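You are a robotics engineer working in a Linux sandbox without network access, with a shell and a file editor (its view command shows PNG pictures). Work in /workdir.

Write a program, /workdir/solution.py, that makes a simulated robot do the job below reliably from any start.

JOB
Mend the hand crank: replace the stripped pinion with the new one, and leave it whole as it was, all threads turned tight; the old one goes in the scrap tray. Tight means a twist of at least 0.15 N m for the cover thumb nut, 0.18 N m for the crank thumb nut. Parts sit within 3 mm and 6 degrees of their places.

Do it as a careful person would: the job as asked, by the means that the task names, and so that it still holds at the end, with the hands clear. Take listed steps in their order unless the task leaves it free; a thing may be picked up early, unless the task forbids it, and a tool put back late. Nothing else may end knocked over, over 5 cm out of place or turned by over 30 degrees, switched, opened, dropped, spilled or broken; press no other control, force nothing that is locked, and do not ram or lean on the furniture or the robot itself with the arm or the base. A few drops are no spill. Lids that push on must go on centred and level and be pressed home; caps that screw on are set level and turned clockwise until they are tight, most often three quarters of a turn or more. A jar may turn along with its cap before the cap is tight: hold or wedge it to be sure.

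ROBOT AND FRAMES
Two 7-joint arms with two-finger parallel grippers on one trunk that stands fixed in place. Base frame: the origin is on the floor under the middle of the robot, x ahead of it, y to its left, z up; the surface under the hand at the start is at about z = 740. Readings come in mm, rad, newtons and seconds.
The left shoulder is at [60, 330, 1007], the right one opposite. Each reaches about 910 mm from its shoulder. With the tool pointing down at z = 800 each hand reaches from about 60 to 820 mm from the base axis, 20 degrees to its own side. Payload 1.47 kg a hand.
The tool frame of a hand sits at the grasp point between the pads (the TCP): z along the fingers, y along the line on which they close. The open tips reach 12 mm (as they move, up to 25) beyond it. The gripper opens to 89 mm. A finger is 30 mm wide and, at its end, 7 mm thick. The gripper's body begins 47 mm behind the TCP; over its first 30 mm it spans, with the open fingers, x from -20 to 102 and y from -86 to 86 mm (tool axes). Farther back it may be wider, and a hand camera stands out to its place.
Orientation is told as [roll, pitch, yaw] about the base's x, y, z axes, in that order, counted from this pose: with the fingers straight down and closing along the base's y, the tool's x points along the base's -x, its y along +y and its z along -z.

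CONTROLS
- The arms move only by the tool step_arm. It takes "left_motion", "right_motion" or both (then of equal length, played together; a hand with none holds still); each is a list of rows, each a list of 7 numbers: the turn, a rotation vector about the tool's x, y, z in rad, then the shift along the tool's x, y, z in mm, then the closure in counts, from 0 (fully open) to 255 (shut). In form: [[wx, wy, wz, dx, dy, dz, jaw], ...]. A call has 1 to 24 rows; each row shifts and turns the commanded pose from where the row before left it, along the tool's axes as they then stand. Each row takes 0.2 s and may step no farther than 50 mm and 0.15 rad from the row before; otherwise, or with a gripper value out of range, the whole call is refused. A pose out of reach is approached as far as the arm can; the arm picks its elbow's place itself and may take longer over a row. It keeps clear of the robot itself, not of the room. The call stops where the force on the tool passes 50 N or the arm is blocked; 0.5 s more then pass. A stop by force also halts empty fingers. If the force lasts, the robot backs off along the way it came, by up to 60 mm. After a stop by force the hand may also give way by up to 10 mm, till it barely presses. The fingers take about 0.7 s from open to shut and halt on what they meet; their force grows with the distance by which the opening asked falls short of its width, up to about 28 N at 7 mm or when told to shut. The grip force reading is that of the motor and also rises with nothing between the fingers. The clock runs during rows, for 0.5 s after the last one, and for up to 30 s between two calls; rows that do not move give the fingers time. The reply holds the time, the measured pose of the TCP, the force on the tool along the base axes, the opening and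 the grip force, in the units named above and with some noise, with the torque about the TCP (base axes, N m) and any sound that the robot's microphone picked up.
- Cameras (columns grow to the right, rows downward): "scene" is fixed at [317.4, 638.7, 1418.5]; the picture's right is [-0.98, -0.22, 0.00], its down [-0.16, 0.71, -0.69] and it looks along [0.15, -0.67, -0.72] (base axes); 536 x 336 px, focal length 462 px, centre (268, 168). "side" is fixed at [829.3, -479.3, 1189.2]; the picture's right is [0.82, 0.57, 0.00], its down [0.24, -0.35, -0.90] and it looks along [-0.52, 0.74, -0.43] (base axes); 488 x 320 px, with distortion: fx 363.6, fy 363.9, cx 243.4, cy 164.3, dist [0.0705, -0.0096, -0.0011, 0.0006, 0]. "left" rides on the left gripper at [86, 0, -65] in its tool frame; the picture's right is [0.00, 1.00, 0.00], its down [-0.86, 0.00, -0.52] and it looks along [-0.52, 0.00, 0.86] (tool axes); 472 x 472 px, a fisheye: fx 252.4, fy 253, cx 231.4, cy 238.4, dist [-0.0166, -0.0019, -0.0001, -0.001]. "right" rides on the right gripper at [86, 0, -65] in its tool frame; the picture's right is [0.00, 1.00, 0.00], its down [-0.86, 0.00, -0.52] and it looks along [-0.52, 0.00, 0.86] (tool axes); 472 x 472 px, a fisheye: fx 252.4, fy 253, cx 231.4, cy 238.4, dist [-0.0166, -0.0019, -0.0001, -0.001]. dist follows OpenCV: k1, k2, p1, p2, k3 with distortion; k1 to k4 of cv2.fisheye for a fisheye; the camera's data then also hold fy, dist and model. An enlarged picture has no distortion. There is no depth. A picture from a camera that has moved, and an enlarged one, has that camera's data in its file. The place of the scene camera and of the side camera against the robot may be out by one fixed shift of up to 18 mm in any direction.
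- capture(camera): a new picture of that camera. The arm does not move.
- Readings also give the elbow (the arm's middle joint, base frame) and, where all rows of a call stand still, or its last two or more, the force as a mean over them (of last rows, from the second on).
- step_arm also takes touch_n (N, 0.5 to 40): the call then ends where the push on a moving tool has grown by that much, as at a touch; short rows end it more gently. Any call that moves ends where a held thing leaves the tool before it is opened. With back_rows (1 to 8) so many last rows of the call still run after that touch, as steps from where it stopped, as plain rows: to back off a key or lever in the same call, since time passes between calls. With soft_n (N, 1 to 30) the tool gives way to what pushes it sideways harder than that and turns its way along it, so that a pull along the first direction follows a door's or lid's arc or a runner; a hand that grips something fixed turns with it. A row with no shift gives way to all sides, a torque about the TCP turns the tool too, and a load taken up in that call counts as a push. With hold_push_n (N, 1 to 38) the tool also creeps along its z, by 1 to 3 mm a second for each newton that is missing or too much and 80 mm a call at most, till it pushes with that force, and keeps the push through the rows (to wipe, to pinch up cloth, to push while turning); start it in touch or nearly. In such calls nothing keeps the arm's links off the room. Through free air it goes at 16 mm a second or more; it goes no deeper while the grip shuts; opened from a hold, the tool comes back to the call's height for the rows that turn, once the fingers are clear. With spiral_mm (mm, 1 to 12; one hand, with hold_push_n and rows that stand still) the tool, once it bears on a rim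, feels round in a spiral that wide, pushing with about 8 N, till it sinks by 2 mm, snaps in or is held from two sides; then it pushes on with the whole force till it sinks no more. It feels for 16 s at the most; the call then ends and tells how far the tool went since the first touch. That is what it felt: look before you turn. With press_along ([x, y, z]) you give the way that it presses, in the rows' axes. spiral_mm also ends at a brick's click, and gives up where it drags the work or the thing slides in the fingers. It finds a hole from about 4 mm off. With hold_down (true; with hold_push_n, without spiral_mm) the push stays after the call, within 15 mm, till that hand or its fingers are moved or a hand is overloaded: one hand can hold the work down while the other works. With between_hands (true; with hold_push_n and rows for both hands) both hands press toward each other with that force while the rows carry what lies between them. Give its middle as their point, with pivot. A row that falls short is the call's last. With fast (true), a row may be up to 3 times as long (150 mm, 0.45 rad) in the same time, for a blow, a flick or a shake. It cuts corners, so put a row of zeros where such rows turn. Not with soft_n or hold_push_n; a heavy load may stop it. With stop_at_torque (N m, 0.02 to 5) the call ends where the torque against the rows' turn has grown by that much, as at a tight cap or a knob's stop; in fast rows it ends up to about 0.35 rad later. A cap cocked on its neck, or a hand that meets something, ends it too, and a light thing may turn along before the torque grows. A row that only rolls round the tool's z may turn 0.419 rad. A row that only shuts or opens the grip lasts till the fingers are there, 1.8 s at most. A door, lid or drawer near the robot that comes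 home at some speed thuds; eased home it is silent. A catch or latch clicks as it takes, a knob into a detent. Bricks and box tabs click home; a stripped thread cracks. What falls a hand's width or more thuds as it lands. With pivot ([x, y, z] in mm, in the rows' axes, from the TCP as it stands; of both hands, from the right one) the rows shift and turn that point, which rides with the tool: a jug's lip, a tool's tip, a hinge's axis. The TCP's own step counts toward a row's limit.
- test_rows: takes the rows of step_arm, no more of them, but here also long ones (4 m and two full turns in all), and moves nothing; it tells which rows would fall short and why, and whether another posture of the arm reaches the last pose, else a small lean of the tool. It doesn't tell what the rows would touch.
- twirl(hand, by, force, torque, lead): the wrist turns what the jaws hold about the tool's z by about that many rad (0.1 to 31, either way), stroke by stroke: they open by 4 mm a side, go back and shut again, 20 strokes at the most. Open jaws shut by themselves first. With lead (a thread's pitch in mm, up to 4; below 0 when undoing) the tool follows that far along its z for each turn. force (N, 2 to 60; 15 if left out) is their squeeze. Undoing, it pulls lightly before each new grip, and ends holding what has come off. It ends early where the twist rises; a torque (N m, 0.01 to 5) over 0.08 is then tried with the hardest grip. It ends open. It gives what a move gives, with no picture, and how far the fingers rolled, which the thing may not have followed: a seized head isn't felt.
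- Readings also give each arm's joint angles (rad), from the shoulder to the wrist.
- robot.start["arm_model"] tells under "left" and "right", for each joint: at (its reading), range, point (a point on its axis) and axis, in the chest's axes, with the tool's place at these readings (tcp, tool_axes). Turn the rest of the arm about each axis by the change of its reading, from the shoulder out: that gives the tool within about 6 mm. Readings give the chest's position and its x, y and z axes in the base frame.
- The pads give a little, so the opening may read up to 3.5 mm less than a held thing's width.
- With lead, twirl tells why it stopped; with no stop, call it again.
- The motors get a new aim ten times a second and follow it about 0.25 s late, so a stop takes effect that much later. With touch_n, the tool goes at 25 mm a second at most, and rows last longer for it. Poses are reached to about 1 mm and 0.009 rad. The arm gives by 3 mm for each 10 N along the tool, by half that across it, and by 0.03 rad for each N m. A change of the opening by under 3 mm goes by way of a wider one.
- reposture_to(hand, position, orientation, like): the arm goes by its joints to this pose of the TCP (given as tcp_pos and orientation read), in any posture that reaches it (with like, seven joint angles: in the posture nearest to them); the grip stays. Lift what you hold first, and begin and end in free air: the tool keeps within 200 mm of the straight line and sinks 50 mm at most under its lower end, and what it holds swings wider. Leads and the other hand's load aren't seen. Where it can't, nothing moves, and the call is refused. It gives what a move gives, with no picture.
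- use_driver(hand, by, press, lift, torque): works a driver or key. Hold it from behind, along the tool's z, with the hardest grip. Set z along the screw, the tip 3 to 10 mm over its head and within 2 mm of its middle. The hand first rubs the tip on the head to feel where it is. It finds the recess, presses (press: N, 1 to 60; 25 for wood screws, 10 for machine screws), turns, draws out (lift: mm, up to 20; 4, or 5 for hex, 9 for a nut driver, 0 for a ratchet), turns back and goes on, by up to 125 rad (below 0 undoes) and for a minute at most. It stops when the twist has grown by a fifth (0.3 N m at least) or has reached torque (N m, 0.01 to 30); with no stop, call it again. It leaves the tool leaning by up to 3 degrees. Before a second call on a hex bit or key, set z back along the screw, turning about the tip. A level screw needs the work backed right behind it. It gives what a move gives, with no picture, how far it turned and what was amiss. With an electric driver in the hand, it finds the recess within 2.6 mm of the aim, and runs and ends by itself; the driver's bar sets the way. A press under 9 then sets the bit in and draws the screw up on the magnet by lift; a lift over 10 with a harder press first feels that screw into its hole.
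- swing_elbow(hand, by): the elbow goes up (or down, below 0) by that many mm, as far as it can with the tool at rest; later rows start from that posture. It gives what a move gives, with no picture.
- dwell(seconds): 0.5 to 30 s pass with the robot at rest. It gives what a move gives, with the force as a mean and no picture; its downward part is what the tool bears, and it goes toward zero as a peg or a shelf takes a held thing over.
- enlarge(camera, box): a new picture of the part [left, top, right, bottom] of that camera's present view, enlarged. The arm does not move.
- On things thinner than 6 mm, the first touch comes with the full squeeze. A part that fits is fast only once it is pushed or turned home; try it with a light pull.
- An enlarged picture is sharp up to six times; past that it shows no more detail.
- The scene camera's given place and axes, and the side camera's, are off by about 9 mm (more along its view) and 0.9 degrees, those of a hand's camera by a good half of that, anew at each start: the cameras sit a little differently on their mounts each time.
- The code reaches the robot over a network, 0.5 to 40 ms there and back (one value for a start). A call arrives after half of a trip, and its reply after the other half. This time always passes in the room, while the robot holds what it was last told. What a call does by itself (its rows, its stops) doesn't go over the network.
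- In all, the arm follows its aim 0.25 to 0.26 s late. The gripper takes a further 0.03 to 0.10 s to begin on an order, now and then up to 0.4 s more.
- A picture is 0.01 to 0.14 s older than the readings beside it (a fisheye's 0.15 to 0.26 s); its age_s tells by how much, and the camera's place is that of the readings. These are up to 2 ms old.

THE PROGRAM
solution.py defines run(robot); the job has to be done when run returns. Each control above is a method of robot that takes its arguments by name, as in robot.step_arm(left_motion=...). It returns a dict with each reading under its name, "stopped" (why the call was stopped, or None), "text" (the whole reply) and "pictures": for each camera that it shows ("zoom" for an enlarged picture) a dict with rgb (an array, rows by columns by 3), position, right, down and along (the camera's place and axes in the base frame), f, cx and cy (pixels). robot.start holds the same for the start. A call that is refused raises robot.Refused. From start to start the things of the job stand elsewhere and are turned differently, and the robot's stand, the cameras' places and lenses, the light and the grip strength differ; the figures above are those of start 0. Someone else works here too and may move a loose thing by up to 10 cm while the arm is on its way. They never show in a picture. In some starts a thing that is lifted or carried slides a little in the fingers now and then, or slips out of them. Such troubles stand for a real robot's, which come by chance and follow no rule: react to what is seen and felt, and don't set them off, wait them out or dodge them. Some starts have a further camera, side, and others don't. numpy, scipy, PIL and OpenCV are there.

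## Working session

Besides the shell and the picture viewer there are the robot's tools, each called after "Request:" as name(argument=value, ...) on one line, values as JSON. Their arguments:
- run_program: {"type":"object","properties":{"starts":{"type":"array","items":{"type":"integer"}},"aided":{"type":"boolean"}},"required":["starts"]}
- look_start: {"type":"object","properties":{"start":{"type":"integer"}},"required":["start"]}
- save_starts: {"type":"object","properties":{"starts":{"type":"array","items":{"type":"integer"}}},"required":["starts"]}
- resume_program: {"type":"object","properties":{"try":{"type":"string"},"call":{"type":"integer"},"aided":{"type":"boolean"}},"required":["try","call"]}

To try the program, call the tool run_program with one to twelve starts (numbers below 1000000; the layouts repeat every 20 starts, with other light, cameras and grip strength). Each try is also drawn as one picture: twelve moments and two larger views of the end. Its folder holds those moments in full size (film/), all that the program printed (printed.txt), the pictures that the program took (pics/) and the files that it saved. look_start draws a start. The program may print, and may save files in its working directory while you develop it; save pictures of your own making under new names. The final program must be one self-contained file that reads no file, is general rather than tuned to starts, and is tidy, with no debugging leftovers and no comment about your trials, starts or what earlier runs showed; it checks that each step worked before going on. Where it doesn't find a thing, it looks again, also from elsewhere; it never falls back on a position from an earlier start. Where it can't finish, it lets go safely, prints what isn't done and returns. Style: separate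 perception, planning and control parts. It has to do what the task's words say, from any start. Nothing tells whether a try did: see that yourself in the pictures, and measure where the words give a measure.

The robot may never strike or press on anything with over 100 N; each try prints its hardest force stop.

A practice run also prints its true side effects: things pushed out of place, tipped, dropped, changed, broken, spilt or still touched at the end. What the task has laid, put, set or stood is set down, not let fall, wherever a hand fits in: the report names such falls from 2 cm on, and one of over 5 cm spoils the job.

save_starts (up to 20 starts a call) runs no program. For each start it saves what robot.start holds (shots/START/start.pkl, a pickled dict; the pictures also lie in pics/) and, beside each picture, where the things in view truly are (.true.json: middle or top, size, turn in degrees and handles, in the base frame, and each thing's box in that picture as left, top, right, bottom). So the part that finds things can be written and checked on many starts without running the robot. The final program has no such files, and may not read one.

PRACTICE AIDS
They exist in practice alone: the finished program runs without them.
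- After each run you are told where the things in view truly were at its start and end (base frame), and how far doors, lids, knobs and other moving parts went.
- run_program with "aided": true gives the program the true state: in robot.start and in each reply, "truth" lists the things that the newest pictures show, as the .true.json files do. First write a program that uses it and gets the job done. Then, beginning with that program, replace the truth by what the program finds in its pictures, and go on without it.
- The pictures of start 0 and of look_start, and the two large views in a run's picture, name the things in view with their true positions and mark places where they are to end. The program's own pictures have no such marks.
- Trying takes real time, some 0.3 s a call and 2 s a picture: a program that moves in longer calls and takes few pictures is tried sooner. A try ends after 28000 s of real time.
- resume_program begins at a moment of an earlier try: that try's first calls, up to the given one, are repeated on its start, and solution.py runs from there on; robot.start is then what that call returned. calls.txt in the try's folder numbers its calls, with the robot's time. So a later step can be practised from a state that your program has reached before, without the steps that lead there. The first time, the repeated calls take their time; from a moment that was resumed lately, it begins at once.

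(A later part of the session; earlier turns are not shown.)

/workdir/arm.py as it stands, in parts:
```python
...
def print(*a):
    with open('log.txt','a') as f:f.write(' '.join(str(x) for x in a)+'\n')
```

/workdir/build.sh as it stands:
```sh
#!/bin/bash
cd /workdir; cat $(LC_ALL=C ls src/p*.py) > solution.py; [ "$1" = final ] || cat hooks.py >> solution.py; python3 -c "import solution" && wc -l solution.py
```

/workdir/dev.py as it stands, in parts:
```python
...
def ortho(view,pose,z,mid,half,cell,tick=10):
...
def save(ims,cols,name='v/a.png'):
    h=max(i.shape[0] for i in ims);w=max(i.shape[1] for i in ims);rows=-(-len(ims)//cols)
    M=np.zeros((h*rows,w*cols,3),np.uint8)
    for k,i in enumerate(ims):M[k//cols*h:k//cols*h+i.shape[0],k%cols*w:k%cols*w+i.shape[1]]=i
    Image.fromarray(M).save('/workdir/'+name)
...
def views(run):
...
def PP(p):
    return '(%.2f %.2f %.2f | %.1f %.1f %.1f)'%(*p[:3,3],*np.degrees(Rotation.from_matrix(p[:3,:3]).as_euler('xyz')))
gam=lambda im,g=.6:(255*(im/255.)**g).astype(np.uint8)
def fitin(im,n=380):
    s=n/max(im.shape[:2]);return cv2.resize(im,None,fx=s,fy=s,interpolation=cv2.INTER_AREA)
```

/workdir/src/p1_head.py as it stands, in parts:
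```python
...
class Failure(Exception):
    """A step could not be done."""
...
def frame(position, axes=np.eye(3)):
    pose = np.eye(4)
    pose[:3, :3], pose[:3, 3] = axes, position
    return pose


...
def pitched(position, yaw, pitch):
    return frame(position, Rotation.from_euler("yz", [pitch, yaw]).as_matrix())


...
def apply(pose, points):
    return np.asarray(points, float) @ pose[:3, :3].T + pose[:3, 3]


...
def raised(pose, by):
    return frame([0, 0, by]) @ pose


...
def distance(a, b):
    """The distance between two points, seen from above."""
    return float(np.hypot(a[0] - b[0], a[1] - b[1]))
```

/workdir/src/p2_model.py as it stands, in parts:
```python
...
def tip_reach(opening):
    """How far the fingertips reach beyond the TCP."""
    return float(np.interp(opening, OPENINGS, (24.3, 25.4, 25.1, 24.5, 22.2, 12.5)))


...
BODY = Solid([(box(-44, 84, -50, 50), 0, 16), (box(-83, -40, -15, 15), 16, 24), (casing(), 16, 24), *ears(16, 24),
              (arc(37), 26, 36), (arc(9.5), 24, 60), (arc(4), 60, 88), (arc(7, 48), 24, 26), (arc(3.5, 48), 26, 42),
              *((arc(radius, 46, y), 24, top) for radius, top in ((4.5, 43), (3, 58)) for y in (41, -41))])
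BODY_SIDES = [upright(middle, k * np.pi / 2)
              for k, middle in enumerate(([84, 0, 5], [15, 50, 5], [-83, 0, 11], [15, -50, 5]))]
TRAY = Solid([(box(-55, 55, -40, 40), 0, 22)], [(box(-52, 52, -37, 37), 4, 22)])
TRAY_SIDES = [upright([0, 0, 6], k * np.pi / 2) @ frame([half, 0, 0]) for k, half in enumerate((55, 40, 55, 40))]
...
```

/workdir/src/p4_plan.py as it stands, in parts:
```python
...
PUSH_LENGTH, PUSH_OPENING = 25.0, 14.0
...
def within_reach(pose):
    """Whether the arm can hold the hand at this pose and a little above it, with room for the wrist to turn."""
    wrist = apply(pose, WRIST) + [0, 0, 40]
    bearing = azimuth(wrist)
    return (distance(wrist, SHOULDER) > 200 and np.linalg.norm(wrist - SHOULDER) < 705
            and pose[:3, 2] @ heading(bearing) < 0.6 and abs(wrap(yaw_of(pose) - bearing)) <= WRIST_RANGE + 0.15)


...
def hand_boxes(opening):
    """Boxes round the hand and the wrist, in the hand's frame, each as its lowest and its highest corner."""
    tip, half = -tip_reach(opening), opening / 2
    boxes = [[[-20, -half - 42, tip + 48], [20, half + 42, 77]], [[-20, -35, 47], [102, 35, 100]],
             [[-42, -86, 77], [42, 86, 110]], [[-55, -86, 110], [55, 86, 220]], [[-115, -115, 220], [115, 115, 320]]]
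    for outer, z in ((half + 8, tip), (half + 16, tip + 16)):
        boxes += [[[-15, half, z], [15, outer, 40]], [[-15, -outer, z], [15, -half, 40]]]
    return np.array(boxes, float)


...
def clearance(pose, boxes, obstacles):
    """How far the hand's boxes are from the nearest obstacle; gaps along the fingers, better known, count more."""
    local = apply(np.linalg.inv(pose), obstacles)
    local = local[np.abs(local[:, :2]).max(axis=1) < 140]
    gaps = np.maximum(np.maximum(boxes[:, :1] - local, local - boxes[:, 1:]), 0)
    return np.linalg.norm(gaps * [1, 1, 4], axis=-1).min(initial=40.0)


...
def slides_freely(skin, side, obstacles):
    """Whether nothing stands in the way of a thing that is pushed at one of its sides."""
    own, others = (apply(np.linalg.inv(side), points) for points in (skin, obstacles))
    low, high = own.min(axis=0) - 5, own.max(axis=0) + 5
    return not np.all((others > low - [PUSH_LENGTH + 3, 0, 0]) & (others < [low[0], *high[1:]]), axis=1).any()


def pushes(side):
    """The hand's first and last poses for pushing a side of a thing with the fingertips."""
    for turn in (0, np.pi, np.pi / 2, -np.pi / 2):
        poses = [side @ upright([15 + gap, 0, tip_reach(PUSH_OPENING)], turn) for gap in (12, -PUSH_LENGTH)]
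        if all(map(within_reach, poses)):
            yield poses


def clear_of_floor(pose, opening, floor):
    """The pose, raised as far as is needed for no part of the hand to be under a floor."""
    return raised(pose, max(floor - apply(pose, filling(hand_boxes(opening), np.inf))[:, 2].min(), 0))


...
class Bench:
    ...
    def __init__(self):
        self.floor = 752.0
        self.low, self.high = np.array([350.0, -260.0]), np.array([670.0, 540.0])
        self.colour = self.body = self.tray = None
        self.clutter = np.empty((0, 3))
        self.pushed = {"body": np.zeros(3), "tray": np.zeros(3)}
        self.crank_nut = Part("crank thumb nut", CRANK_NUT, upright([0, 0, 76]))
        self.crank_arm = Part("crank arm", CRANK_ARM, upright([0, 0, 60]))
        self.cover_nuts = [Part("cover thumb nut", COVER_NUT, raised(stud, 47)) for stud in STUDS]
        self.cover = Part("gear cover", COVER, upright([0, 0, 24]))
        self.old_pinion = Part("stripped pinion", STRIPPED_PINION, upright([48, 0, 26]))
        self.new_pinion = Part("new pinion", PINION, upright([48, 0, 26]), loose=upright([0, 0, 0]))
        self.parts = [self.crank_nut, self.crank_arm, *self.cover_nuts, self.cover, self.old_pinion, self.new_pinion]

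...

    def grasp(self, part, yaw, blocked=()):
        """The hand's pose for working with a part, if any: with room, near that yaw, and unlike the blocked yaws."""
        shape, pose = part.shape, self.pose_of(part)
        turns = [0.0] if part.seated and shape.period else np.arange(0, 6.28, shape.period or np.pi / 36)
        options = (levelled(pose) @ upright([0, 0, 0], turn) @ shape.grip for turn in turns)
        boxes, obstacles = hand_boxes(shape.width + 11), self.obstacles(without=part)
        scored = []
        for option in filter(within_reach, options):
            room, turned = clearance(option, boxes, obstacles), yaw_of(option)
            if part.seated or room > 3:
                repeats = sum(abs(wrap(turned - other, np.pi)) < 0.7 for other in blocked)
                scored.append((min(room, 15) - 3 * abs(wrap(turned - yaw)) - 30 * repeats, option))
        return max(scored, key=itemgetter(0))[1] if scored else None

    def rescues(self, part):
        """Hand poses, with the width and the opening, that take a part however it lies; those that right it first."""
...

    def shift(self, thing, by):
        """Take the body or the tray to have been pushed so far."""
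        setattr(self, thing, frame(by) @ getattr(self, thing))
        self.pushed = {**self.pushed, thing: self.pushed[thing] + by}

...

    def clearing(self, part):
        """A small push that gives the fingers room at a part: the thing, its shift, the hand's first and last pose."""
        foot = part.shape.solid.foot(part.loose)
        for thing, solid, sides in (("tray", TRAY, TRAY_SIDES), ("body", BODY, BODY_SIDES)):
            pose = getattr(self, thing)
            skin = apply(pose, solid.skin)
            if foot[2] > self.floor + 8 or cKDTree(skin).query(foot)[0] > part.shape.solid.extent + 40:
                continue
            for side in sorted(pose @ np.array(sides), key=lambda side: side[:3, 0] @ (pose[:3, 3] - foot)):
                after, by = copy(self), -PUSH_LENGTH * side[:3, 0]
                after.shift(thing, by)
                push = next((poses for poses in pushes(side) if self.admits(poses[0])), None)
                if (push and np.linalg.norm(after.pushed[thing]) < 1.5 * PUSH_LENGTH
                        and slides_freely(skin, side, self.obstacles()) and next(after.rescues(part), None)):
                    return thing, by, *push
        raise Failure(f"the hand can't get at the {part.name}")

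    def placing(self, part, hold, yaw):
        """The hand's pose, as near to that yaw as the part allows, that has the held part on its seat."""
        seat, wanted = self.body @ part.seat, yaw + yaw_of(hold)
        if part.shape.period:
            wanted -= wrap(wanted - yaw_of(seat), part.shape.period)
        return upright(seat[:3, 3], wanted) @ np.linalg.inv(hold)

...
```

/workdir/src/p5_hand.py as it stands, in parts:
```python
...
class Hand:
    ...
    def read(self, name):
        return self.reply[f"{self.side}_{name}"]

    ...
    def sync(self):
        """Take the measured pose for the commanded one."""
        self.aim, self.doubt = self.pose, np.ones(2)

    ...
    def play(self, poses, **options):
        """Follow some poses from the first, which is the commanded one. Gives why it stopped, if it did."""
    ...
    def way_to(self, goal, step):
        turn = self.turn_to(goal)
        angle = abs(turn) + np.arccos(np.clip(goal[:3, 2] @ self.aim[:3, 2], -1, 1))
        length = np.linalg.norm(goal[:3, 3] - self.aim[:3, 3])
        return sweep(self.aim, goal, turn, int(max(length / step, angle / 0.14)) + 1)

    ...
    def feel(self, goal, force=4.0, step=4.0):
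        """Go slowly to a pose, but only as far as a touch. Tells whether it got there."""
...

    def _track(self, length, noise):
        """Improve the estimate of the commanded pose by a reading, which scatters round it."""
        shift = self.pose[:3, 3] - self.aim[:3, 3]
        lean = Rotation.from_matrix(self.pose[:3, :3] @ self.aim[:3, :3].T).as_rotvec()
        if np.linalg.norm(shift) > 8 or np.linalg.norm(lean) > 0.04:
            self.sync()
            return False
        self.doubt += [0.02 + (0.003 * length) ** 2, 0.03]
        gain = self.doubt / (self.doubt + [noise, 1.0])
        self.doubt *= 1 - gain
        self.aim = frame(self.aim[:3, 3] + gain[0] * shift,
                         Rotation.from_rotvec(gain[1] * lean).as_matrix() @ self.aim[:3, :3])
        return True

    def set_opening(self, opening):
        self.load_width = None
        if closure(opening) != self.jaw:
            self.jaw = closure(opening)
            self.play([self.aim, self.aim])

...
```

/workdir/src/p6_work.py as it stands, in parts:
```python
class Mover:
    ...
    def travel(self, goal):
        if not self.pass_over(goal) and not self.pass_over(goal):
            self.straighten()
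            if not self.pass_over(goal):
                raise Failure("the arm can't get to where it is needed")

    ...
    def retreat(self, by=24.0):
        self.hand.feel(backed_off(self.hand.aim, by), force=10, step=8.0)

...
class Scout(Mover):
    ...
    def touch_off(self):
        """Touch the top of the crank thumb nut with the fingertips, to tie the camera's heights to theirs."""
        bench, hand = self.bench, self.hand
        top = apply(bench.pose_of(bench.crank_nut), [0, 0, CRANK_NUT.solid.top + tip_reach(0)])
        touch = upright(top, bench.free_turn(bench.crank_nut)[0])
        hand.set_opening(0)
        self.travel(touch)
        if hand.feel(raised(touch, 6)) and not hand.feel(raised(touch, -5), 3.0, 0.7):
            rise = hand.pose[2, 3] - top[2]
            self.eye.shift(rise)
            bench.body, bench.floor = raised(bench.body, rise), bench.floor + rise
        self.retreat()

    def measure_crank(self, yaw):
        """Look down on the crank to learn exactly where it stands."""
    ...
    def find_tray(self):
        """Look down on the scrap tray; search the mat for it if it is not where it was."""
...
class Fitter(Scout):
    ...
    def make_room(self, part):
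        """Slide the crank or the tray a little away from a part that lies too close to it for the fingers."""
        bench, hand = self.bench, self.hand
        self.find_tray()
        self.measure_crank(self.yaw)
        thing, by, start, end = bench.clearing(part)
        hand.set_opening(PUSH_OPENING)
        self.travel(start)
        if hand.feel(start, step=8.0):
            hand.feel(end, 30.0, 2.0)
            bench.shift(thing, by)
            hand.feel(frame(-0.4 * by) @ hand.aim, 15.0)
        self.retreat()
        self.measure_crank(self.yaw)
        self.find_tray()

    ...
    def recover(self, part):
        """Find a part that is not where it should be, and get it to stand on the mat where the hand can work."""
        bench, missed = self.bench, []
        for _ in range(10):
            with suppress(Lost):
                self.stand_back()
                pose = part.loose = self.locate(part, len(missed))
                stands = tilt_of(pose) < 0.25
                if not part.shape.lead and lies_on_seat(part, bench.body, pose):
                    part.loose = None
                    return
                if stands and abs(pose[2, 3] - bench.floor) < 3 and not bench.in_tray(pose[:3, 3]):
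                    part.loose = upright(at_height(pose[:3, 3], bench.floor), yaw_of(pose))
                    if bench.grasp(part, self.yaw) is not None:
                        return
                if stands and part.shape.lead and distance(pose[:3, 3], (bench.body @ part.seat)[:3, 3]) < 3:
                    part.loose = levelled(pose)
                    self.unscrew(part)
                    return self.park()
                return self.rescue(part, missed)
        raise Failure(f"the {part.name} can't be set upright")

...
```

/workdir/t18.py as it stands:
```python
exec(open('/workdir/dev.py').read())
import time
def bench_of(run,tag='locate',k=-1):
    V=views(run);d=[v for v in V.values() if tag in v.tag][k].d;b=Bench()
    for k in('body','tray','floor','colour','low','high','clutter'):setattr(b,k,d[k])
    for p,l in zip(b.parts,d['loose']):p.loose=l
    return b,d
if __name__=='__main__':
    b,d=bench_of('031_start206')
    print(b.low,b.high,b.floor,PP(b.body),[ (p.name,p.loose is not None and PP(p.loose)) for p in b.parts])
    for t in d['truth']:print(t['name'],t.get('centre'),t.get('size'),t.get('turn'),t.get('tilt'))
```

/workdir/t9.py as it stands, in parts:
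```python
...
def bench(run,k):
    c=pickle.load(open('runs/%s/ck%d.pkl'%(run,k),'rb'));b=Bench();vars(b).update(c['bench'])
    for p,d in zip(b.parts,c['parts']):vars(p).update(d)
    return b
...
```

```bash
cd /workdir && rm -rf runs/040_*/pics; for d in runs/040_*; do echo == $d; grep "CHAOS\|< clearing\|!! .*Failure\|< locate" $d/log.txt | sed 's/  */ /g' | cut -c1-125; done; grep -A9 "< clearing" runs/040_start239/log.txt | sed 's/  */ /g' | cut -c1-170 | head -10;  grep -h -A7 "< clearing" runs/040_start2{45,50,53,58}/log.txt | grep -B1 -A1 "touch=30" | sed 's/  */ /g' | cut -c1-150
```

```text
== runs/040_start239
 296.9 #217 CHAOS drop cover thumb nut corner (-57.3 36.4 21.4 | -0.2 0.0 120.2)
 327.8 #243 < locate = (599.9 49.3 752.1 | 1.3 -0.4 -170.1)
 359.2 #249 < clearing cover thumb nut = [body [ -1.73 -24.94 -0. ] (567.5 104.2 788.0 | 0.0 0.0 86.0) (564.9 67.3 788.0 | 0.
 409.6 #285 < locate = (600.0 49.4 751.8 | -0.3 -0.6 -49.8)
 442.2 #291 < clearing cover thumb nut = [body [-24.94 1.78 -0. ] (635.6 -35.7 782.0 | 0.0 0.0 -4.1) (598.7 -33.1 782.0 | 0.0
 489.8 #327 < locate = (599.9 49.4 752.2 | 0.7 -0.2 -163.2)
== runs/040_start244
 164.8 #113 CHAOS drop crank thumb nut corner (-58.4 -30.3 69.6 | -0.1 -0.0 89.8)
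 195.6 #138 < locate = (600.9 148.7 751.9 | -2.7 -1.3 43.2)
 233.6 #145 !! clearing Failure the hand can't get at the crank thumb nut in recover/rescue/make_room/clearing
== runs/040_start245
 279.0 #215 CHAOS drop cover thumb nut corner (-57.6 28.4 23.5 | -0.1 0.3 150.1)
 310.0 #241 < locate = (590.9 177.0 757.5 | 0.0 44.3 55.3)
 329.0 #247 < clearing cover thumb nut = [body [-13.37 -21.13 -0. ] (598.8 242.3 788.1 | 0.0 0.0 57.7) (579.0 211.0 788.1 | 0
 378.1 #283 < locate = (590.9 177.0 757.3 | -5.6 43.8 47.3)
 396.8 #289 < clearing cover thumb nut = [body [-21.35 13. -0. ] (590.5 85.4 782.1 | 0.0 0.0 58.7) (558.9 104.6 782.1 | 0.0 0
 445.6 #325 < locate = (590.9 176.9 757.5 | -2.3 44.2 52.9)
 585.5 #420 CHAOS drop cover thumb nut corner (-56.6 -27.7 21.4 | -0.1 0.1 30.2)
 617.2 #446 < locate = (521.2 205.7 755.9 | -3.8 29.0 50.1)
 638.5 #452 !! clearing Failure the hand can't get at the cover thumb nut in recover/rescue/make_room/clearing
== runs/040_start250
 153.0 #110 CHAOS drop crank thumb nut corner (25.2 55.7 59.7 | -0.1 -57.3 -29.7)
 191.9 #137 < locate = (300.6 -149.8 765.5 | -90.7 85.6 -137.3)
 556.8 #419 CHAOS drop new pinion corner (-57.8 29.9 23.8 | -0.5 -0.0 59.7)
 588.1 #445 < locate = (370.6 156.3 751.6 | -2.2 2.0 71.2)
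 608.2 #451 < clearing new pinion = [body [ 15.2 -19.85 -0. ] (314.8 179.5 788.2 | 0.0 0.0 -52.6) (337.3 150.2 788.2 | 0.0 0.
 652.7 #487 < locate = (370.3 156.8 751.5 | -0.3 -0.3 -6.8)
 696.2 #516 < locate = (370.3 156.8 751.1 | -0.7 0.3 32.4)
 740.1 #545 < locate = (370.3 156.9 751.0 | -0.9 0.3 66.5)
== runs/040_start253
 284.3 #211 CHAOS drop cover thumb nut corner (-57.4 -30.1 20.7 | 0.3 0.0 30.0)
 316.3 #237 < locate = (363.6 56.9 751.5 | 2.1 -0.7 -71.1)
 349.0 #243 < clearing cover thumb nut = [body [ 11.04 -22.43 -0. ] (365.6 116.3 788.0 | 0.0 0.0 116.2) (382.0 83.1 788.0 | 0
 400.7 #279 < locate = (363.4 56.8 751.6 | -1.3 -0.8 44.5)
 434.5 #285 < clearing cover thumb nut = [body [22.44 11.01 -0. ] (355.7 -36.6 782.0 | 0.0 0.0 -153.9) (388.9 -20.3 782.0 | 0
 485.3 #321 < locate = (363.5 56.9 751.9 | -0.5 -1.4 4.7)
 670.5 #460 CHAOS drop stripped pinion corner (62.2 -7.0 28.3 | -0.5 -57.1 -89.6)
 706.0 #487 < locate = (439.9 -97.0 751.8 | 2.2 -0.5 -102.7)
 763.5 #526 < locate = (439.6 -96.9 751.5 | 1.5 -0.7 -79.4)
 820.9 #565 < locate = (439.7 -96.8 751.5 | 1.2 -1.1 -42.7)
 877.9 #604 < locate = (439.7 -96.7 751.2 | -0.3 -2.0 14.2)
 928.9 #636 < locate = (439.7 -97.0 751.4 | 1.3 -1.8 -49.1)
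== runs/040_start258
 152.9 #109 CHAOS drop crank thumb nut corner (-58.6 30.5 62.7 | 0.2 -0.2 89.6)
 183.3 #134 < locate = (435.3 201.8 756.4 | -38.7 7.7 15.7)
 203.2 #141 < clearing crank thumb nut = [body [-24.75 -3.52 -0. ] (491.9 142.2 782.1 | 0.0 0.0 8.1) (455.2 137.0 782.1 | 0.0
 252.3 #178 < locate = (434.5 201.6 757.0 | -36.1 21.1 40.9)
 307.4 #217 < locate = (422.9 277.2 751.8 | -0.4 1.2 148.5)
 556.2 #399 CHAOS drop cover thumb nut corner (88.7 15.7 28.8 | 1.0 -57.3 119.1)
 588.1 #425 < locate = (436.1 56.2 756.9 | -26.6 37.6 -81.1)
 359.2 #249 < clearing cover thumb nut = [body [ -1.73 -24.94 -0. ] (567.5 104.2 788.0 | 0.0 0.0 86.0) (564.9 67.3 788.0 | 0.0 0.0 86.0)]
 361.1 #250 . r1 [520.3, 18.2, 895.3] [0. 0. 2.27] F [0.1, 0.1, 0.0] T 0.0 w 14.6 j [ 0.9 0.4 -0.3 -0.4] 
 365.0 #251 . r17 [566.9, 103.6, 819.7] [-0. 0. -1.64] F [-0.3, -0.6, -0.6] T 0.02 w 14.6 j [ 1. 0.6 -0.7 1.6] 
 365.8 #252 . r1 [567.7, 103.8, 815.1] [-0. 0. -1.64] F [-1.1, 0.3, 0.4] T 0.01 w 14.6 j [ 1. 0.6 -0.7 1.6] 
 367.4 #253 . r4 touch=4.0 [567.5, 104.2, 787.7] [-0. 0. -1.64] F [-0.4, 0.4, 0.2] T -0.01 w 14.6 j [ 1. 0.6 -0.6 1.6] 
 371.7 #254 . r19 touch=30.0 [568.7, 82.6, 787.4] [ 0. 0.01 -1.63] F [-0.7, 17.5, 3.2] T -0.18 w 14.7 j [ 1. 0.7 -0.6 1.6] 
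 372.8 #255 . r3 touch=15.0 [568.3, 82.6, 787.3] [ 0. 0. -1.64] F [3.6, 6.0, -1.2] T -0.06 w 13.8 j [ 1. 0.7 -0.6 1.6] 
 374.2 #256 . r3 touch=10 [565.3, 82.0, 794.2] [ 0. 0.01 -1.64] F [0.0, -0.1, 0.4] T 0.01 w 14.3 j [ 1. 0.6 -0.6 1.6] STOP stopped in row 3 (left hand): the force on the 
 374.2 #256 > measure_crank 1.50
 374.9 #257 . r1 [563.9, 81.9, 814.0] [ 0. 0.01 -1.64] F [0.1, -0.1, 0.0] T -0.02 w 14.3 j [ 1. 0.6 -0.7 1.7] 
 337.6 #251 . r4 touch=4.0 [598.8, 243.0, 788.6] [-0. 0. -2.13] F [-0.7, 1.0, -0.5] T -0.02 w 14.7 j [ 0.5 0.5 -0.3 1. ] 
 341.9 #252 . r19 touch=30.0 [584.0, 221.9, 789.9] [ 0. 0.02 -2.12] F [7.7, 13.2, -0.2] T -0.07 w 14.7 j [ 0.5 0.5 -0.3 1.1] 
 343.0 #253 . r3 touch=15.0 [585.2, 221.6, 789.6] [-0. 0. -2.13] F [1.1, 5.7, 2.7] T 0.03 w 14.3 j [ 0.5 0.5 -0.3 1.1] 
--
 405.2 #293 . r7 touch=4.0 [591.8, 85.5, 782.1] [-0. 0. -2.12] F [0.9, 0.4, 0.0] T 0.01 w 14.4 j [ 0.7 0.6 -0.3 1.3] 
 409.5 #294 . r19 touch=30.0 [565.6, 101.1, 786.6] [ 0.02 0. -2.12] F [14.9, -6.8, -2.5] T -0.06 w 11.8 j [ 0.7 0.5 -0.3 1.3] 
 410.6 #295 . r3 touch=15.0 [567.7, 99.5, 785.5] [ 0. 0. -2.11] F [0.9, -1.4, 5.2] T 0.02 w 14.3 j [ 0.7 0.5 -0.3 1.3] 
--
 613.8 #455 . r4 touch=4.0 [314.7, 179.9, 788.7] [ 0. -0. 2.23] F [-0.1, 0.1, 0.5] T 0.0 w 14.9 j [ 0.4 -0.2 0.2 -0.4] 
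 618.1 #456 . r19 touch=30.0 [330.6, 157.6, 786.7] [ 0.01 -0.02 2.23] F [-15.0, 16.7, 11.3] T -0.1 w 14.9 j [ 0.4 -0.1 0.2 -0.4] 
 619.2 #457 . r3 touch=15.0 [331.0, 158.2, 787.0] [ 0. -0. 2.22] F [-0.8, 3.2, -1.2] T 0.01 w 14.7 j [ 0.4 -0.1 0.2 -0.4] 
--
 358.1 #247 . r4 touch=4.0 [365.9, 117.3, 789.1] [ 0. 0. -1.11] F [-0.5, -0.1, 0.3] T 0.0 w 14.9 j [ 0.6 0. -0. 2.6] 
 361.6 #248 . r19 touch=30.0 [371.1, 103.7, 788.2] [-0. 0.02 -1.11] F [-0.3, -0.4, 0.3] T 0.02 w 14.9 j [ 0.7 0.1 -0. 2.7] STOP stopped in row 15 (lef
 362.8 #249 . r3 touch=15.0 [367.7, 113.3, 789.1] [ 0. -0. -1.11] F [0.2, -0.1, -0.3] T -0.02 w 14.9 j [ 0.6 0. -0. 2.6] 
--
 443.6 #289 . r9 touch=4.0 [355.1, -37.1, 781.4] [0. 0. 0.46] F [0.2, -0.9, -0.4] T 0.03 w 14.0 j [ 0.5 0.3 0.4 -1.6] 
 447.9 #290 . r19 touch=30.0 [382.4, -24.7, 782.2] [0. 0.01 0.45] F [-10.5, -4.1, 1.7] T 0.04 w 14.0 j [ 0.5 0.4 0.4 -1.7] 
 449.2 #291 . r3 touch=15.0 [381.1, -24.9, 782.3] [0. 0. 0.46] F [-0.1, 0.6, 0.0] T -0.01 w 14.0 j [ 0.5 0.4 0.4 -1.7] 
--
 212.4 #146 . r9 touch=4.0 [493.0, 142.1, 781.4] [ 0. -0. -3.] F [0.8, -0.5, -0.3] T 0.0 w 14.4 j [0.2 0.3 0.2 0.6] 
 216.8 #147 . r19 touch=30.0 [463.7, 139.2, 785.1] [ 0. 0.02 -2.99] F [15.2, 2.0, -1.8] T 0.0 w 14.4 j [0.2 0.2 0.2 0.7] 
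 217.9 #148 . r3 touch=15.0 [465.2, 139.1, 782.1] [ 0. -0. -3.] F [0.4, -0.3, 0.5] T 0.02 w 14.4 j [0.2 0.3 0.2 0.6] 
```

```bash
cd /workdir && awk '$1>652 && $1<765' runs/040_start250/log.txt | grep "!!\|< fit_\|STOP\|> rescue\|> reach" | sed 's/  */ /g' | cut -c1-170 | head -14; echo; awk '$1>705 && $1<960' runs/040_start253/log.txt | grep "!!\|< fit_\|STOP\|> rescue" | sed 's/  */ /g' | cut -c1-170 | head -16
```

```text
 652.7 #487 > rescue new pinion []
 668.6 #493 . r6 touch=3.0 [373.8, 159.6, 784.8] [ 0. 0. -2.48] F [0.4, -1.1, -1.0] T 0.0 w 32.2 j [0.3 0. 0.2 1.2] STOP stopped in row 4 (left hand): the force on the to
 668.6 #493 !! rescue Lost the new pinion was not caught in recover/rescue
 696.2 #516 > rescue new pinion [(373.4 159.3 780.1 | 0.0 0.0 38.2)]
 710.0 #522 . r6 touch=3.0 [372.1, 157.7, 784.7] [0. 0.09 0.83] F [0.4, 0.0, 0.6] T 0.0 w 32.7 j [ 0.6 0. -0.1 -2. ] STOP stopped in row 5 (left hand): the force on the t
 710.0 #522 !! rescue Lost the new pinion was not caught in recover/rescue
 740.1 #545 > rescue new pinion [(373.4 159.3 780.1 | 0.0 0.0 38.2) (371.6 158.2 780.0 | 0.0 -5.0 -132.6)]
 755.7 #551 . r6 touch=3.0 [373.9, 159.7, 784.8] [-0. -0.18 0.64] F [-0.7, 0.0, -0.1] T -0.03 w 32.9 j [ 0.3 -0. 0.2 -1.6] STOP stopped in row 5 (left hand): the force on
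 761.4 #557 < fit_gripped v98 PINION (342.0 212.8 779.3 | 0.1 -0.1 66.5) = [(342.0 212.7 779.1 | -0.5 0.2 70.6) 0.87]
 764.9 #559 . r16 touch=3.0 [346.4, 216.6, 784.8] [ 0. -0.18 0.64] F [-1.2, -0.1, -0.6] T -0.02 w 23.6 j [ 0.3 -0.2 0.1 -1.7] STOP stopped in row 8 (left hand): the force

 734.0 #504 < fit_lying v93 STRIPPED_PINION (439.9 -97.0 751.9 | 0.0 0.0 -102.7) 12 0.20 = [(439.0 -97.2 751.9 | 0.0 0.0 -95.2) 0.85]
 734.0 #504 !! reach_for Lost the hand can't get at the stripped pinion in scrap/take/reach_for
 792.1 #543 < fit_lying v103 STRIPPED_PINION (439.6 -96.9 751.9 | 0.0 0.0 -79.4) 12 0.20 = [(438.8 -97.0 751.9 | 0.0 0.0 -75.2) 0.86]
 792.1 #543 !! reach_for Lost the hand can't get at the stripped pinion in scrap/take/reach_for
 849.5 #582 < fit_lying v113 STRIPPED_PINION (439.7 -96.8 751.9 | 0.0 0.0 -42.7) 12 0.20 = [(438.9 -97.0 751.9 | 0.0 0.0 -35.2) 0.83]
 849.5 #582 !! reach_for Lost the hand can't get at the stripped pinion in scrap/take/reach_for
 900.1 #614 < fit_lying v121 STRIPPED_PINION (439.7 -96.7 751.9 | 0.0 0.0 14.2) 12 0.20 = [(438.8 -96.8 751.9 | 0.0 0.0 4.8) 0.85]
 900.1 #614 !! reach_for Lost the hand can't get at the stripped pinion in scrap/take/reach_for
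 928.9 #636 > rescue stripped pinion []
 953.9 #649 < fit_gripped v128 STRIPPED_PINION (569.3 115.9 777.3 | 0.0 0.0 -49.1) = [(569.5 115.4 777.2 | 0.1 0.1 -55.3) 0.77]
 957.7 #651 . r16 touch=3.0 [567.1, 119.1, 778.9] [ 0. 0. -1.38] F [0.2, -0.8, -0.4] T 0.0 w 23.0 j [ 0.6 0.5 -0.2 2. ] STOP stopped in row 10 (left hand): the force on t
 959.7 #654 < fit_gripped v129 STRIPPED_PINION (568.0 115.1 751.9 | 0.0 0.0 -55.3) = [(567.6 115.4 751.9 | 0.0 0.1 -55.4) 0.78]
```

```bash
cd /workdir && python3 - <<'E'
from t18 import *
V=views('040_start250');vs=[v for v in V.values() if 'locate' in v.tag and v.step==7][4:8]
ims=[ortho(v,v.d['body'],24,(-55,0),45,.2) for v in vs[:3]]
V2=views('040_start245');w=[v for v in V2.values() if 'locate' in v.tag][-4:]
save(ims+[fitin(gam(v.picture['rgb']),450) for v in w[1:]],3)
E
```

```text
(no output)
```

View /workdir/v/a.png

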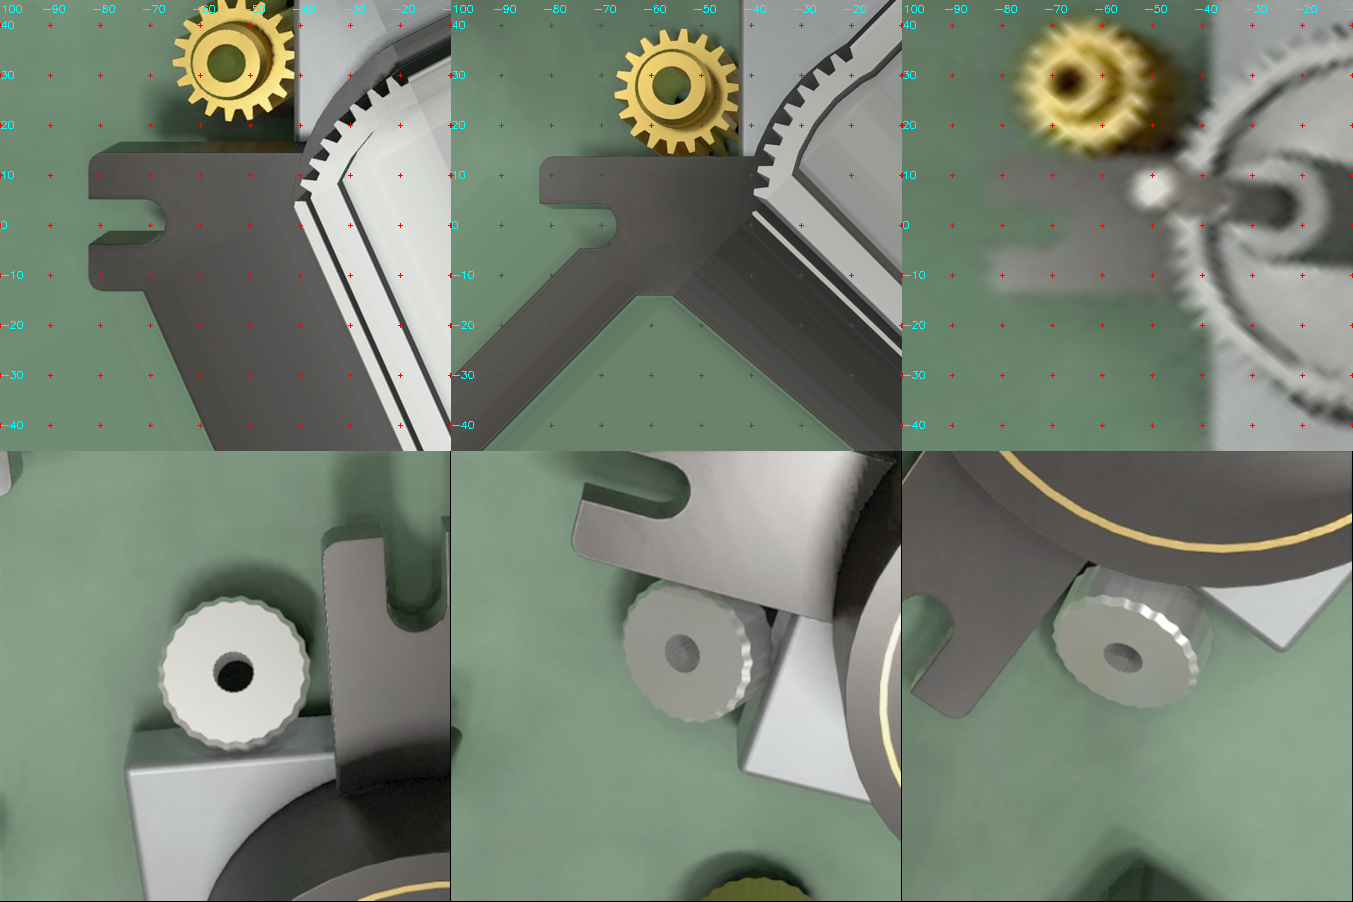

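```bash
cd /workdir && grep "touch=30" runs/040_start253/log.txt | head -1 | sed 's/.*STOP//' | cut -c1-150; python3 - <<'E'
def sub(p,*pairs):
    s=open(p).read()
    for a,b in pairs:
        if isinstance(a,tuple):a=s[s.index(a[0]):s.index(a[1])]
        assert s.count(a)==1,(p,a,s.count(a));s=s.replace(a,b)
    open(p,'w').write(s)
sub('src/p4_plan.py',
("(half + 16, tip + 16))","(half + 16, tip + 7))"),
(("def pushes(side):","def clear_of_floor("),'''def pushes(side, obstacles):
    """The hand's first and last poses for pushing a side of a thing. It rises a little, so as not to bear down."""
    boxes = hand_boxes(PUSH_OPENING)
    for turn, pitch in ((0, 0), (np.pi, 0), (0, 0.3), (np.pi, -0.3), (np.pi / 2, 0), (-np.pi / 2, 0)):
        start, end = (side @ pitched([15 + gap, 0, rise + 6 * abs(pitch)], turn, pitch)
                      @ frame([0, 0, tip_reach(PUSH_OPENING)]) for gap, rise in ((14, 0), (-PUSH_LENGTH, 3)))
        if (within_reach(start) and within_reach(end)
                and all(clearance(raised(start, by), boxes, obstacles) > 4 for by in range(0, 100, 20))
                and clearance(frame(-14 * side[:3, 0]) @ start, boxes[:5], obstacles) > 4):
            yield start, end


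'''),
('''        self.pushed = {"body": np.zeros(3), "tray": np.zeros(3)}
''','''        self.before_pushing = {}
'''),
(("    def shift(self, thing, by):","    def placing("),'''    def clearing(self, part):
        """A small push that gives the fingers room at a part: the thing, its new pose and the hand's two poses."""
        foot, obstacles = part.shape.solid.foot(part.loose), self.obstacles()
        for thing, solid, sides in (("tray", TRAY, TRAY_SIDES), ("body", BODY, BODY_SIDES)):
            pose = getattr(self, thing)
            skin, home = apply(pose, solid.skin), self.before_pushing.setdefault(thing, pose[:3, 3])
            if foot[2] > self.floor + 8 or cKDTree(skin).query(foot)[0] > part.shape.solid.extent + 40:
                continue
            for side in sorted(pose @ np.array(sides), key=lambda side: side[:3, 0] @ (pose[:3, 3] - foot)):
                after, moved = copy(self), frame(-PUSH_LENGTH * side[:3, 0]) @ pose
                setattr(after, thing, moved)
                push = next(pushes(side, obstacles), None)
                if (push and distance(moved[:3, 3], home) < 40 and slides_freely(skin, side, obstacles)
                        and next(after.rescues(part), None)):
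                    return thing, moved, *push
        raise Failure(f"the hand can't get at the {part.name}")

'''),
("    def grasp(self, part, yaw, blocked=()):","    def grasp(self, part, yaw, blocked=(), least_room=3.0):"),
("if part.seated or room > 3:","if part.seated or room > least_room:"))
sub('src/p6_work.py',
(("        thing, by, start, end = bench.clearing(part)","        self.retreat()\n        self.measure_crank(self.yaw)\n        self.find_tray()"),'''        thing, moved, start, end = bench.clearing(part)
        hand.set_opening(PUSH_OPENING)
        self.travel(start)
        if hand.feel(start, step=8.0):
            hand.push(end)
            setattr(bench, thing, moved)
            hand.feel(start, 15.0)
'''),
("if bench.grasp(part, self.yaw) is not None:","if bench.grasp(part, self.yaw, least_room=6.0) is not None:"))
sub('src/p5_hand.py',
('''    def _track(self, length, noise):''','''    def push(self, goal, force=36.0):
        """Push something along to a pose, aiming beyond it by as much as the arm gives."""
        if not self.play(self.way_to(goal, 2.0), touch_n=force):
            short = np.clip((goal - self.pose)[:3, 3], -15, 15) * [1, 1, 0]
            self.play(self.way_to(frame(short) @ goal, 2.0), touch_n=force)
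        if self.reply["stopped"]:
            self.sync()

    def _track(self, length, noise):'''))
E
awk 'length>120{print FILENAME": "FNR}' src/*
cat > t24.py <<'E'
from t18 import *
def R(p,e):return frame(p,Rotation.from_euler('xyz',e,degrees=True).as_matrix())
for run,pose in (('033_start219',R([534.7,47.2,757.6],[18.9,38.1,108.1])),('035_start224',R([656.6,164.7,765.4],[178.8,-2.1,-124.6])),
  ('035_start234',R([348.1,-74.2,762.1],[-88.9,40.3,4.5])),('035_start220',R([453.4,196.6,817.1],[-117.2,-5.8,-46.9])),('040_start244',R([600.9,148.7,751.9],[0,0,43]))):
    b,d=bench_of(run);nm=[x for x in d['stack'] if x.startswith('locate')][0].split(':')[1]
    p=min([q for q in b.parts if q.name==nm and not q.seated],key=lambda n:distance(n.loose[:3,3],pose[:3,3]));p.loose=pose;t0=time.time()
    if next(b.rescues(p),None):print(run,'direct');continue
    try:r=b.clearing(p);print(run,r[0],PP(r[1]),PP(r[2]),'%.0fs'%(time.time()-t0))
    except Failure as e:
        print(run,e,[(len(list(pushes(b.body@s,b.obstacles()))),slides_freely(apply(b.body,BODY.skin),b.body@s,b.obstacles())) for s in BODY_SIDES])
E
python3 t24.py
```

```text
 stopped in row 15 (left hand): the force on the tool changed by as much as was asked; the commanded pose now lies on the row's line, as far along as 
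033_start219 body (585.11 -7.98 751.90 | 0.0 0.0 -94.1) (472.90 -14.98 782.71 | 0.0 17.2 175.9) 21s
035_start224 body (649.31 76.02 751.90 | 0.0 0.0 -76.1) (616.41 209.01 788.03 | 0.0 0.0 103.9) 7s
035_start234 tray (384.48 -133.00 752.00 | 0.0 0.0 161.6) (281.08 -98.53 783.13 | 0.0 0.0 161.6) 12s
035_start220 direct
040_start244 body (648.68 75.05 752.00 | 0.0 0.0 -75.9) (613.52 215.13 788.81 | 0.0 17.2 104.1) 32s
```

```bash
cd /workdir && cat > cfg.json <<'E'
{"chaos":1,"last":8,"corner":{
"239":{"3":["body",-58,36,3]},
"244":{"1":["body",-58,-30,3],"6":["tray",0,54,2]},
"245":{"4":["body",-57,-28,3]},
"250":{"7":["body",-58,30,3]},
"253":{"3":["body",-57,-29,3],"6":["tray",63,0,2,-1.0]}}}
E
./build.sh
```

```text
2188 solution.py
```

Request:
run_program(starts=[239,244,245,250,253])

```text
start 239: the program ran to its end; ended at 718 s after 508 calls; force stops 0; side effects: none; picture: runs/041_start239/film.png
truly, at the start (base frame, mm): hand crank body middle [560.0, -7.0, 796.0], turned -94.0 degrees; new pinion middle [607.0, 179.0, 760.0], turned -179.0 degrees; gear cover middle [559.0, -19.0, 793.0], turned -94.0 degrees; crank arm middle [562.0, 19.0, 843.0], turned -94.0 degrees; cover thumb nut middle [516.0, -49.0, 806.0], turned -94.0 degrees; cover thumb nut middle [598.0, -55.0, 806.0], turned -94.0 degrees; crank thumb nut middle [560.0, -6.0, 835.0], turned -94.0 degrees; scrap top [503.0, -203.0, 756.0], turned 180.0 degrees; scrap tray middle [503.0, -203.0, 763.0], turned 180.0 degrees; hand crank board middle [575.0, 40.0, 755.0], turned -90.0 degrees
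truly, at the end (base frame, mm): hand crank body middle [559.0, -30.0, 796.0], turned -93.0 degrees; large gear middle [559.0, -29.0, 795.0], turned -93.0 degrees; new pinion middle [556.0, -76.0, 786.0], turned -173.0 degrees; gear cover middle [635.0, 276.0, 769.0], turned -93.0 degrees; crank arm middle [539.0, 230.0, 782.0], turned -94.0 degrees; cover thumb nut middle [476.0, 54.0, 759.0], turned 119.0 degrees; cover thumb nut middle [604.0, 101.0, 759.0], turned 43.0 degrees; crank thumb nut middle [507.0, 117.0, 759.0], turned 131.0 degrees; stripped pinion middle [503.0, -204.0, 764.0], turned -90.0 degrees; scrap top [503.0, -203.0, 756.0], turned 180.0 degrees; hand crank board middle [575.0, 40.0, 755.0], turned -90.0 degrees; scrap tray middle [503.0, -203.0, 763.0], turned 180.0 degrees; hand crank leaflet middle [865.0, 69.0, 873.0], turned -92.0 degrees; folded blue shorts middle [520.0, -672.0, 763.0], turned -90.0 degrees; folded blue shorts middle [506.0, -680.0, 747.0], turned -91.0 degrees

start 244: the program ran to its end; ended at 359 s after 233 calls; force stops 0; side effects: none; picture: runs/041_start244/film.png
truly, at the start (base frame, mm): hand crank body middle [642.0, 98.0, 796.0], turned -76.0 degrees; new pinion middle [657.0, -46.0, 760.0], turned 118.0 degrees; gear cover middle [645.0, 87.0, 793.0], turned -76.0 degrees; crank arm middle [636.0, 123.0, 843.0], turned -76.0 degrees; cover thumb nut middle [613.0, 44.0, 806.0], turned -76.0 degrees; cover thumb nut middle [693.0, 64.0, 806.0], turned -76.0 degrees; crank thumb nut middle [642.0, 99.0, 835.0], turned -76.0 degrees; scrap top [469.0, -93.0, 756.0], turned 180.0 degrees; scrap tray middle [469.0, -93.0, 763.0], turned 180.0 degrees; hand crank board middle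 [575.0, 140.0, 755.0], turned -90.0 degrees
truly, at the end (base frame, mm): hand crank body middle [650.0, 72.0, 796.0], turned -75.0 degrees; large gear middle [649.0, 73.0, 795.0], turned -75.0 degrees; new pinion middle [657.0, -46.0, 760.0], turned 118.0 degrees; gear cover middle [653.0, 61.0, 793.0], turned -75.0 degrees; crank arm middle [508.0, 56.0, 782.0], turned -75.0 degrees; cover thumb nut middle [622.0, 18.0, 806.0], turned -75.0 degrees; cover thumb nut middle [701.0, 39.0, 806.0], turned -75.0 degrees; crank thumb nut middle [556.0, 153.0, 759.0], turned 40.0 degrees; scrap top [469.0, -93.0, 756.0], turned 180.0 degrees; hand crank leaflet middle [859.0, 126.0, 873.0], turned -94.0 degrees; hand crank board middle [575.0, 140.0, 755.0], turned -90.0 degrees; scrap tray middle [469.0, -93.0, 763.0], turned 180.0 degrees; folded blue shorts middle [520.0, -572.0, 763.0], turned -90.0 degrees; folded blue shorts middle [506.0, -581.0, 747.0], turned -91.0 degrees
Stopped: the hand can't get at the cover thumb nut. Not done: taking off the cover thumb nut; taking off the cover thumb nut; taking off the gear cover; scrapping the stripped pinion; putting on the new pinion.

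start 245: the program ran to its end; ended at 445 s after 326 calls; force stops 0; side effects: none; picture: runs/041_start245/film.png
truly, at the start (base frame, mm): hand crank body middle [540.0, 149.0, 796.0], turned -122.0 degrees; new pinion middle [421.0, -69.0, 760.0], turned 14.0 degrees; gear cover middle [534.0, 139.0, 793.0], turned -122.0 degrees; crank arm middle [554.0, 171.0, 843.0], turned -122.0 degrees; cover thumb nut middle [482.0, 132.0, 806.0], turned -122.0 degrees; cover thumb nut middle [551.0, 89.0, 806.0], turned -122.0 degrees; crank thumb nut middle [541.0, 149.0, 835.0], turned -122.0 degrees; scrap top [365.0, 70.0, 756.0], turned 148.0 degrees; scrap tray middle [365.0, 70.0, 763.0], turned 148.0 degrees; hand crank board middle [475.0, 140.0, 755.0], turned -90.0 degrees; hand crank leaflet middle [767.0, 193.0, 873.0], turned -93.0 degrees; blue shorts middle [646.0, -395.0, 771.0]; grey mending basket middle [660.0, -394.0, 770.0], turned -90.0 degrees
truly, at the end (base frame, mm): hand crank body middle [540.0, 149.0, 796.0], turned -122.0 degrees; large gear middle [540.0, 150.0, 795.0], turned -122.0 degrees; new pinion middle [421.0, -69.0, 760.0], turned 14.0 degrees; gear cover middle [534.0, 139.0, 793.0], turned -122.0 degrees; crank arm middle [537.0, 309.0, 782.0], turned -122.0 degrees; cover thumb nut middle [545.0, 214.0, 762.0], turned -105.0 degrees; cover thumb nut middle [551.0, -10.0, 759.0], turned 97.0 degrees; crank thumb nut middle [455.0, 215.0, 759.0], turned 99.0 degrees; scrap top [365.0, 70.0, 756.0], turned 148.0 degrees; hand crank board middle [475.0, 140.0, 755.0], turned -90.0 degrees; scrap tray middle [365.0, 70.0, 763.0], turned 148.0 degrees; hand crank leaflet middle [767.0, 193.0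, 873.0], turned -93.0 degrees; folded blue shorts middle [420.0, -572.0, 763.0], turned -90.0 degrees; folded blue shorts middle [406.0, -580.0, 747.0], turned -91.0 degrees
Stopped: the hand can't get at the cover thumb nut. Not done: taking off the cover thumb nut; taking off the gear cover; scrapping the stripped pinion; putting on the new pinion.

start 250: the program ran to its end; ended at 651 s after 492 calls; force stops 0; side effects: none; picture: runs/041_start250/film.png
truly, at the start (base frame, mm): hand crank body middle [382.0, 90.0, 796.0], turned -53.0 degrees; new pinion middle [321.0, -44.0, 760.0], turned 45.0 degrees; gear cover middle [389.0, 81.0, 793.0], turned -53.0 degrees; crank arm middle [366.0, 111.0, 843.0], turned -53.0 degrees; cover thumb nut middle [376.0, 30.0, 806.0], turned -53.0 degrees; cover thumb nut middle [442.0, 79.0, 806.0], turned -53.0 degrees; crank thumb nut middle [381.0, 91.0, 835.0], turned -53.0 degrees; scrap top [499.0, -95.0, 756.0], turned 58.0 degrees; hand crank board middle [425.0, 90.0, 755.0], turned -90.0 degrees; scrap tray middle [499.0, -95.0, 763.0], turned 58.0 degrees; hand crank leaflet middle [749.0, 79.0, 873.0], turned -89.0 degrees
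truly, at the end (base frame, mm): hand crank body middle [397.0, 72.0, 796.0], turned -52.0 degrees; large gear middle [396.0, 73.0, 795.0], turned -52.0 degrees; new pinion middle [426.0, 35.0, 786.0], turned -152.0 degrees; gear cover middle [470.0, 309.0, 769.0], turned -53.0 degrees; crank arm middle [389.0, 246.0, 782.0], turned -53.0 degrees; cover thumb nut middle [389.0, -59.0, 759.0], turned 167.0 degrees; cover thumb nut middle [518.0, 118.0, 759.0], turned 161.0 degrees; crank thumb nut middle [470.0, 166.0, 759.0], turned 173.0 degrees; stripped pinion middle [500.0, -95.0, 764.0], turned -32.0 degrees; scrap top [499.0, -95.0, 756.0], turned 58.0 degrees; hand crank board middle [425.0, 90.0, 755.0], turned -90.0 degrees; scrap tray middle [499.0, -95.0, 763.0], turned 58.0 degrees; hand crank leaflet middle [749.0, 79.0, 873.0], turned -89.0 degrees; folded blue shorts middle [370.0, -622.0, 763.0], turned -90.0 degrees; folded blue shorts middle [356.0, -630.0, 747.0], turned -91.0 degrees; blue shorts middle [596.0, -445.0, 771.0]

start 253: the program ran to its end; ended at 706 s after 461 calls; force stops 0; side effects: none; picture: runs/041_start253/film.png
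truly, at the start (base frame, mm): hand crank body middle [415.0, 15.0, 796.0], turned -64.0 degrees; new pinion middle [530.0, -123.0, 760.0], turned 124.0 degrees; gear cover middle [420.0, 5.0, 793.0], turned -64.0 degrees; crank arm middle [403.0, 39.0, 843.0], turned -64.0 degrees; cover thumb nut middle [398.0, -43.0, 806.0], turned -64.0 degrees; cover thumb nut middle [471.0, -7.0, 806.0], turned -64.0 degrees; crank thumb nut middle [414.0, 16.0, 835.0], turned -64.0 degrees; scrap top [445.0, -178.0, 756.0], turned -77.0 degrees; scrap tray middle [445.0, -178.0, 763.0], turned -77.0 degrees; hand crank board middle [475.0, 40.0, 755.0], turned -90.0 degrees; blue shorts middle [646.0, -495.0, 771.0]; grey mending basket middle [660.0, -494.0, 770.0], turned -90.0 degrees; hand crank leaflet middle [785.0, 21.0, 873.0], turned -89.0 degrees
truly, at the end (base frame, mm): hand crank body middle [425.0, -6.0, 796.0], turned -63.0 degrees; large gear middle [425.0, -5.0, 795.0], turned -64.0 degrees; new pinion middle [530.0, -123.0, 760.0], turned 124.0 degrees; gear cover middle [520.0, 228.0, 769.0], turned -64.0 degrees; crank arm middle [425.0, 180.0, 782.0], turned -64.0 degrees; cover thumb nut middle [553.0, 37.0, 759.0], turned 162.0 degrees; cover thumb nut middle [376.0, 115.0, 759.0], turned -33.0 degrees; crank thumb nut middle [504.0, 84.0, 759.0], turned 159.0 degrees; stripped pinion middle [449.0, -108.0, 760.0], turned -14.0 degrees; scrap top [445.0, -178.0, 756.0], turned -77.0 degrees; hand crank board middle [475.0, 40.0, 755.0], turned -90.0 degrees; scrap tray middle [445.0, -178.0, 763.0], turned -77.0 degrees; folded blue shorts middle [420.0, -672.0, 763.0], turned -90.0 degrees; folded blue shorts middle [406.0, -680.0, 747.0],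 turned -91.0 degrees; hand crank leaflet middle [785.0, 21.0, 873.0], turned -89.0 degrees; blue shorts middle [646.0, -495.0, 771.0]
Stopped: the hand can't get at the stripped pinion. Not done: scrapping the stripped pinion; putting on the new pinion.
```

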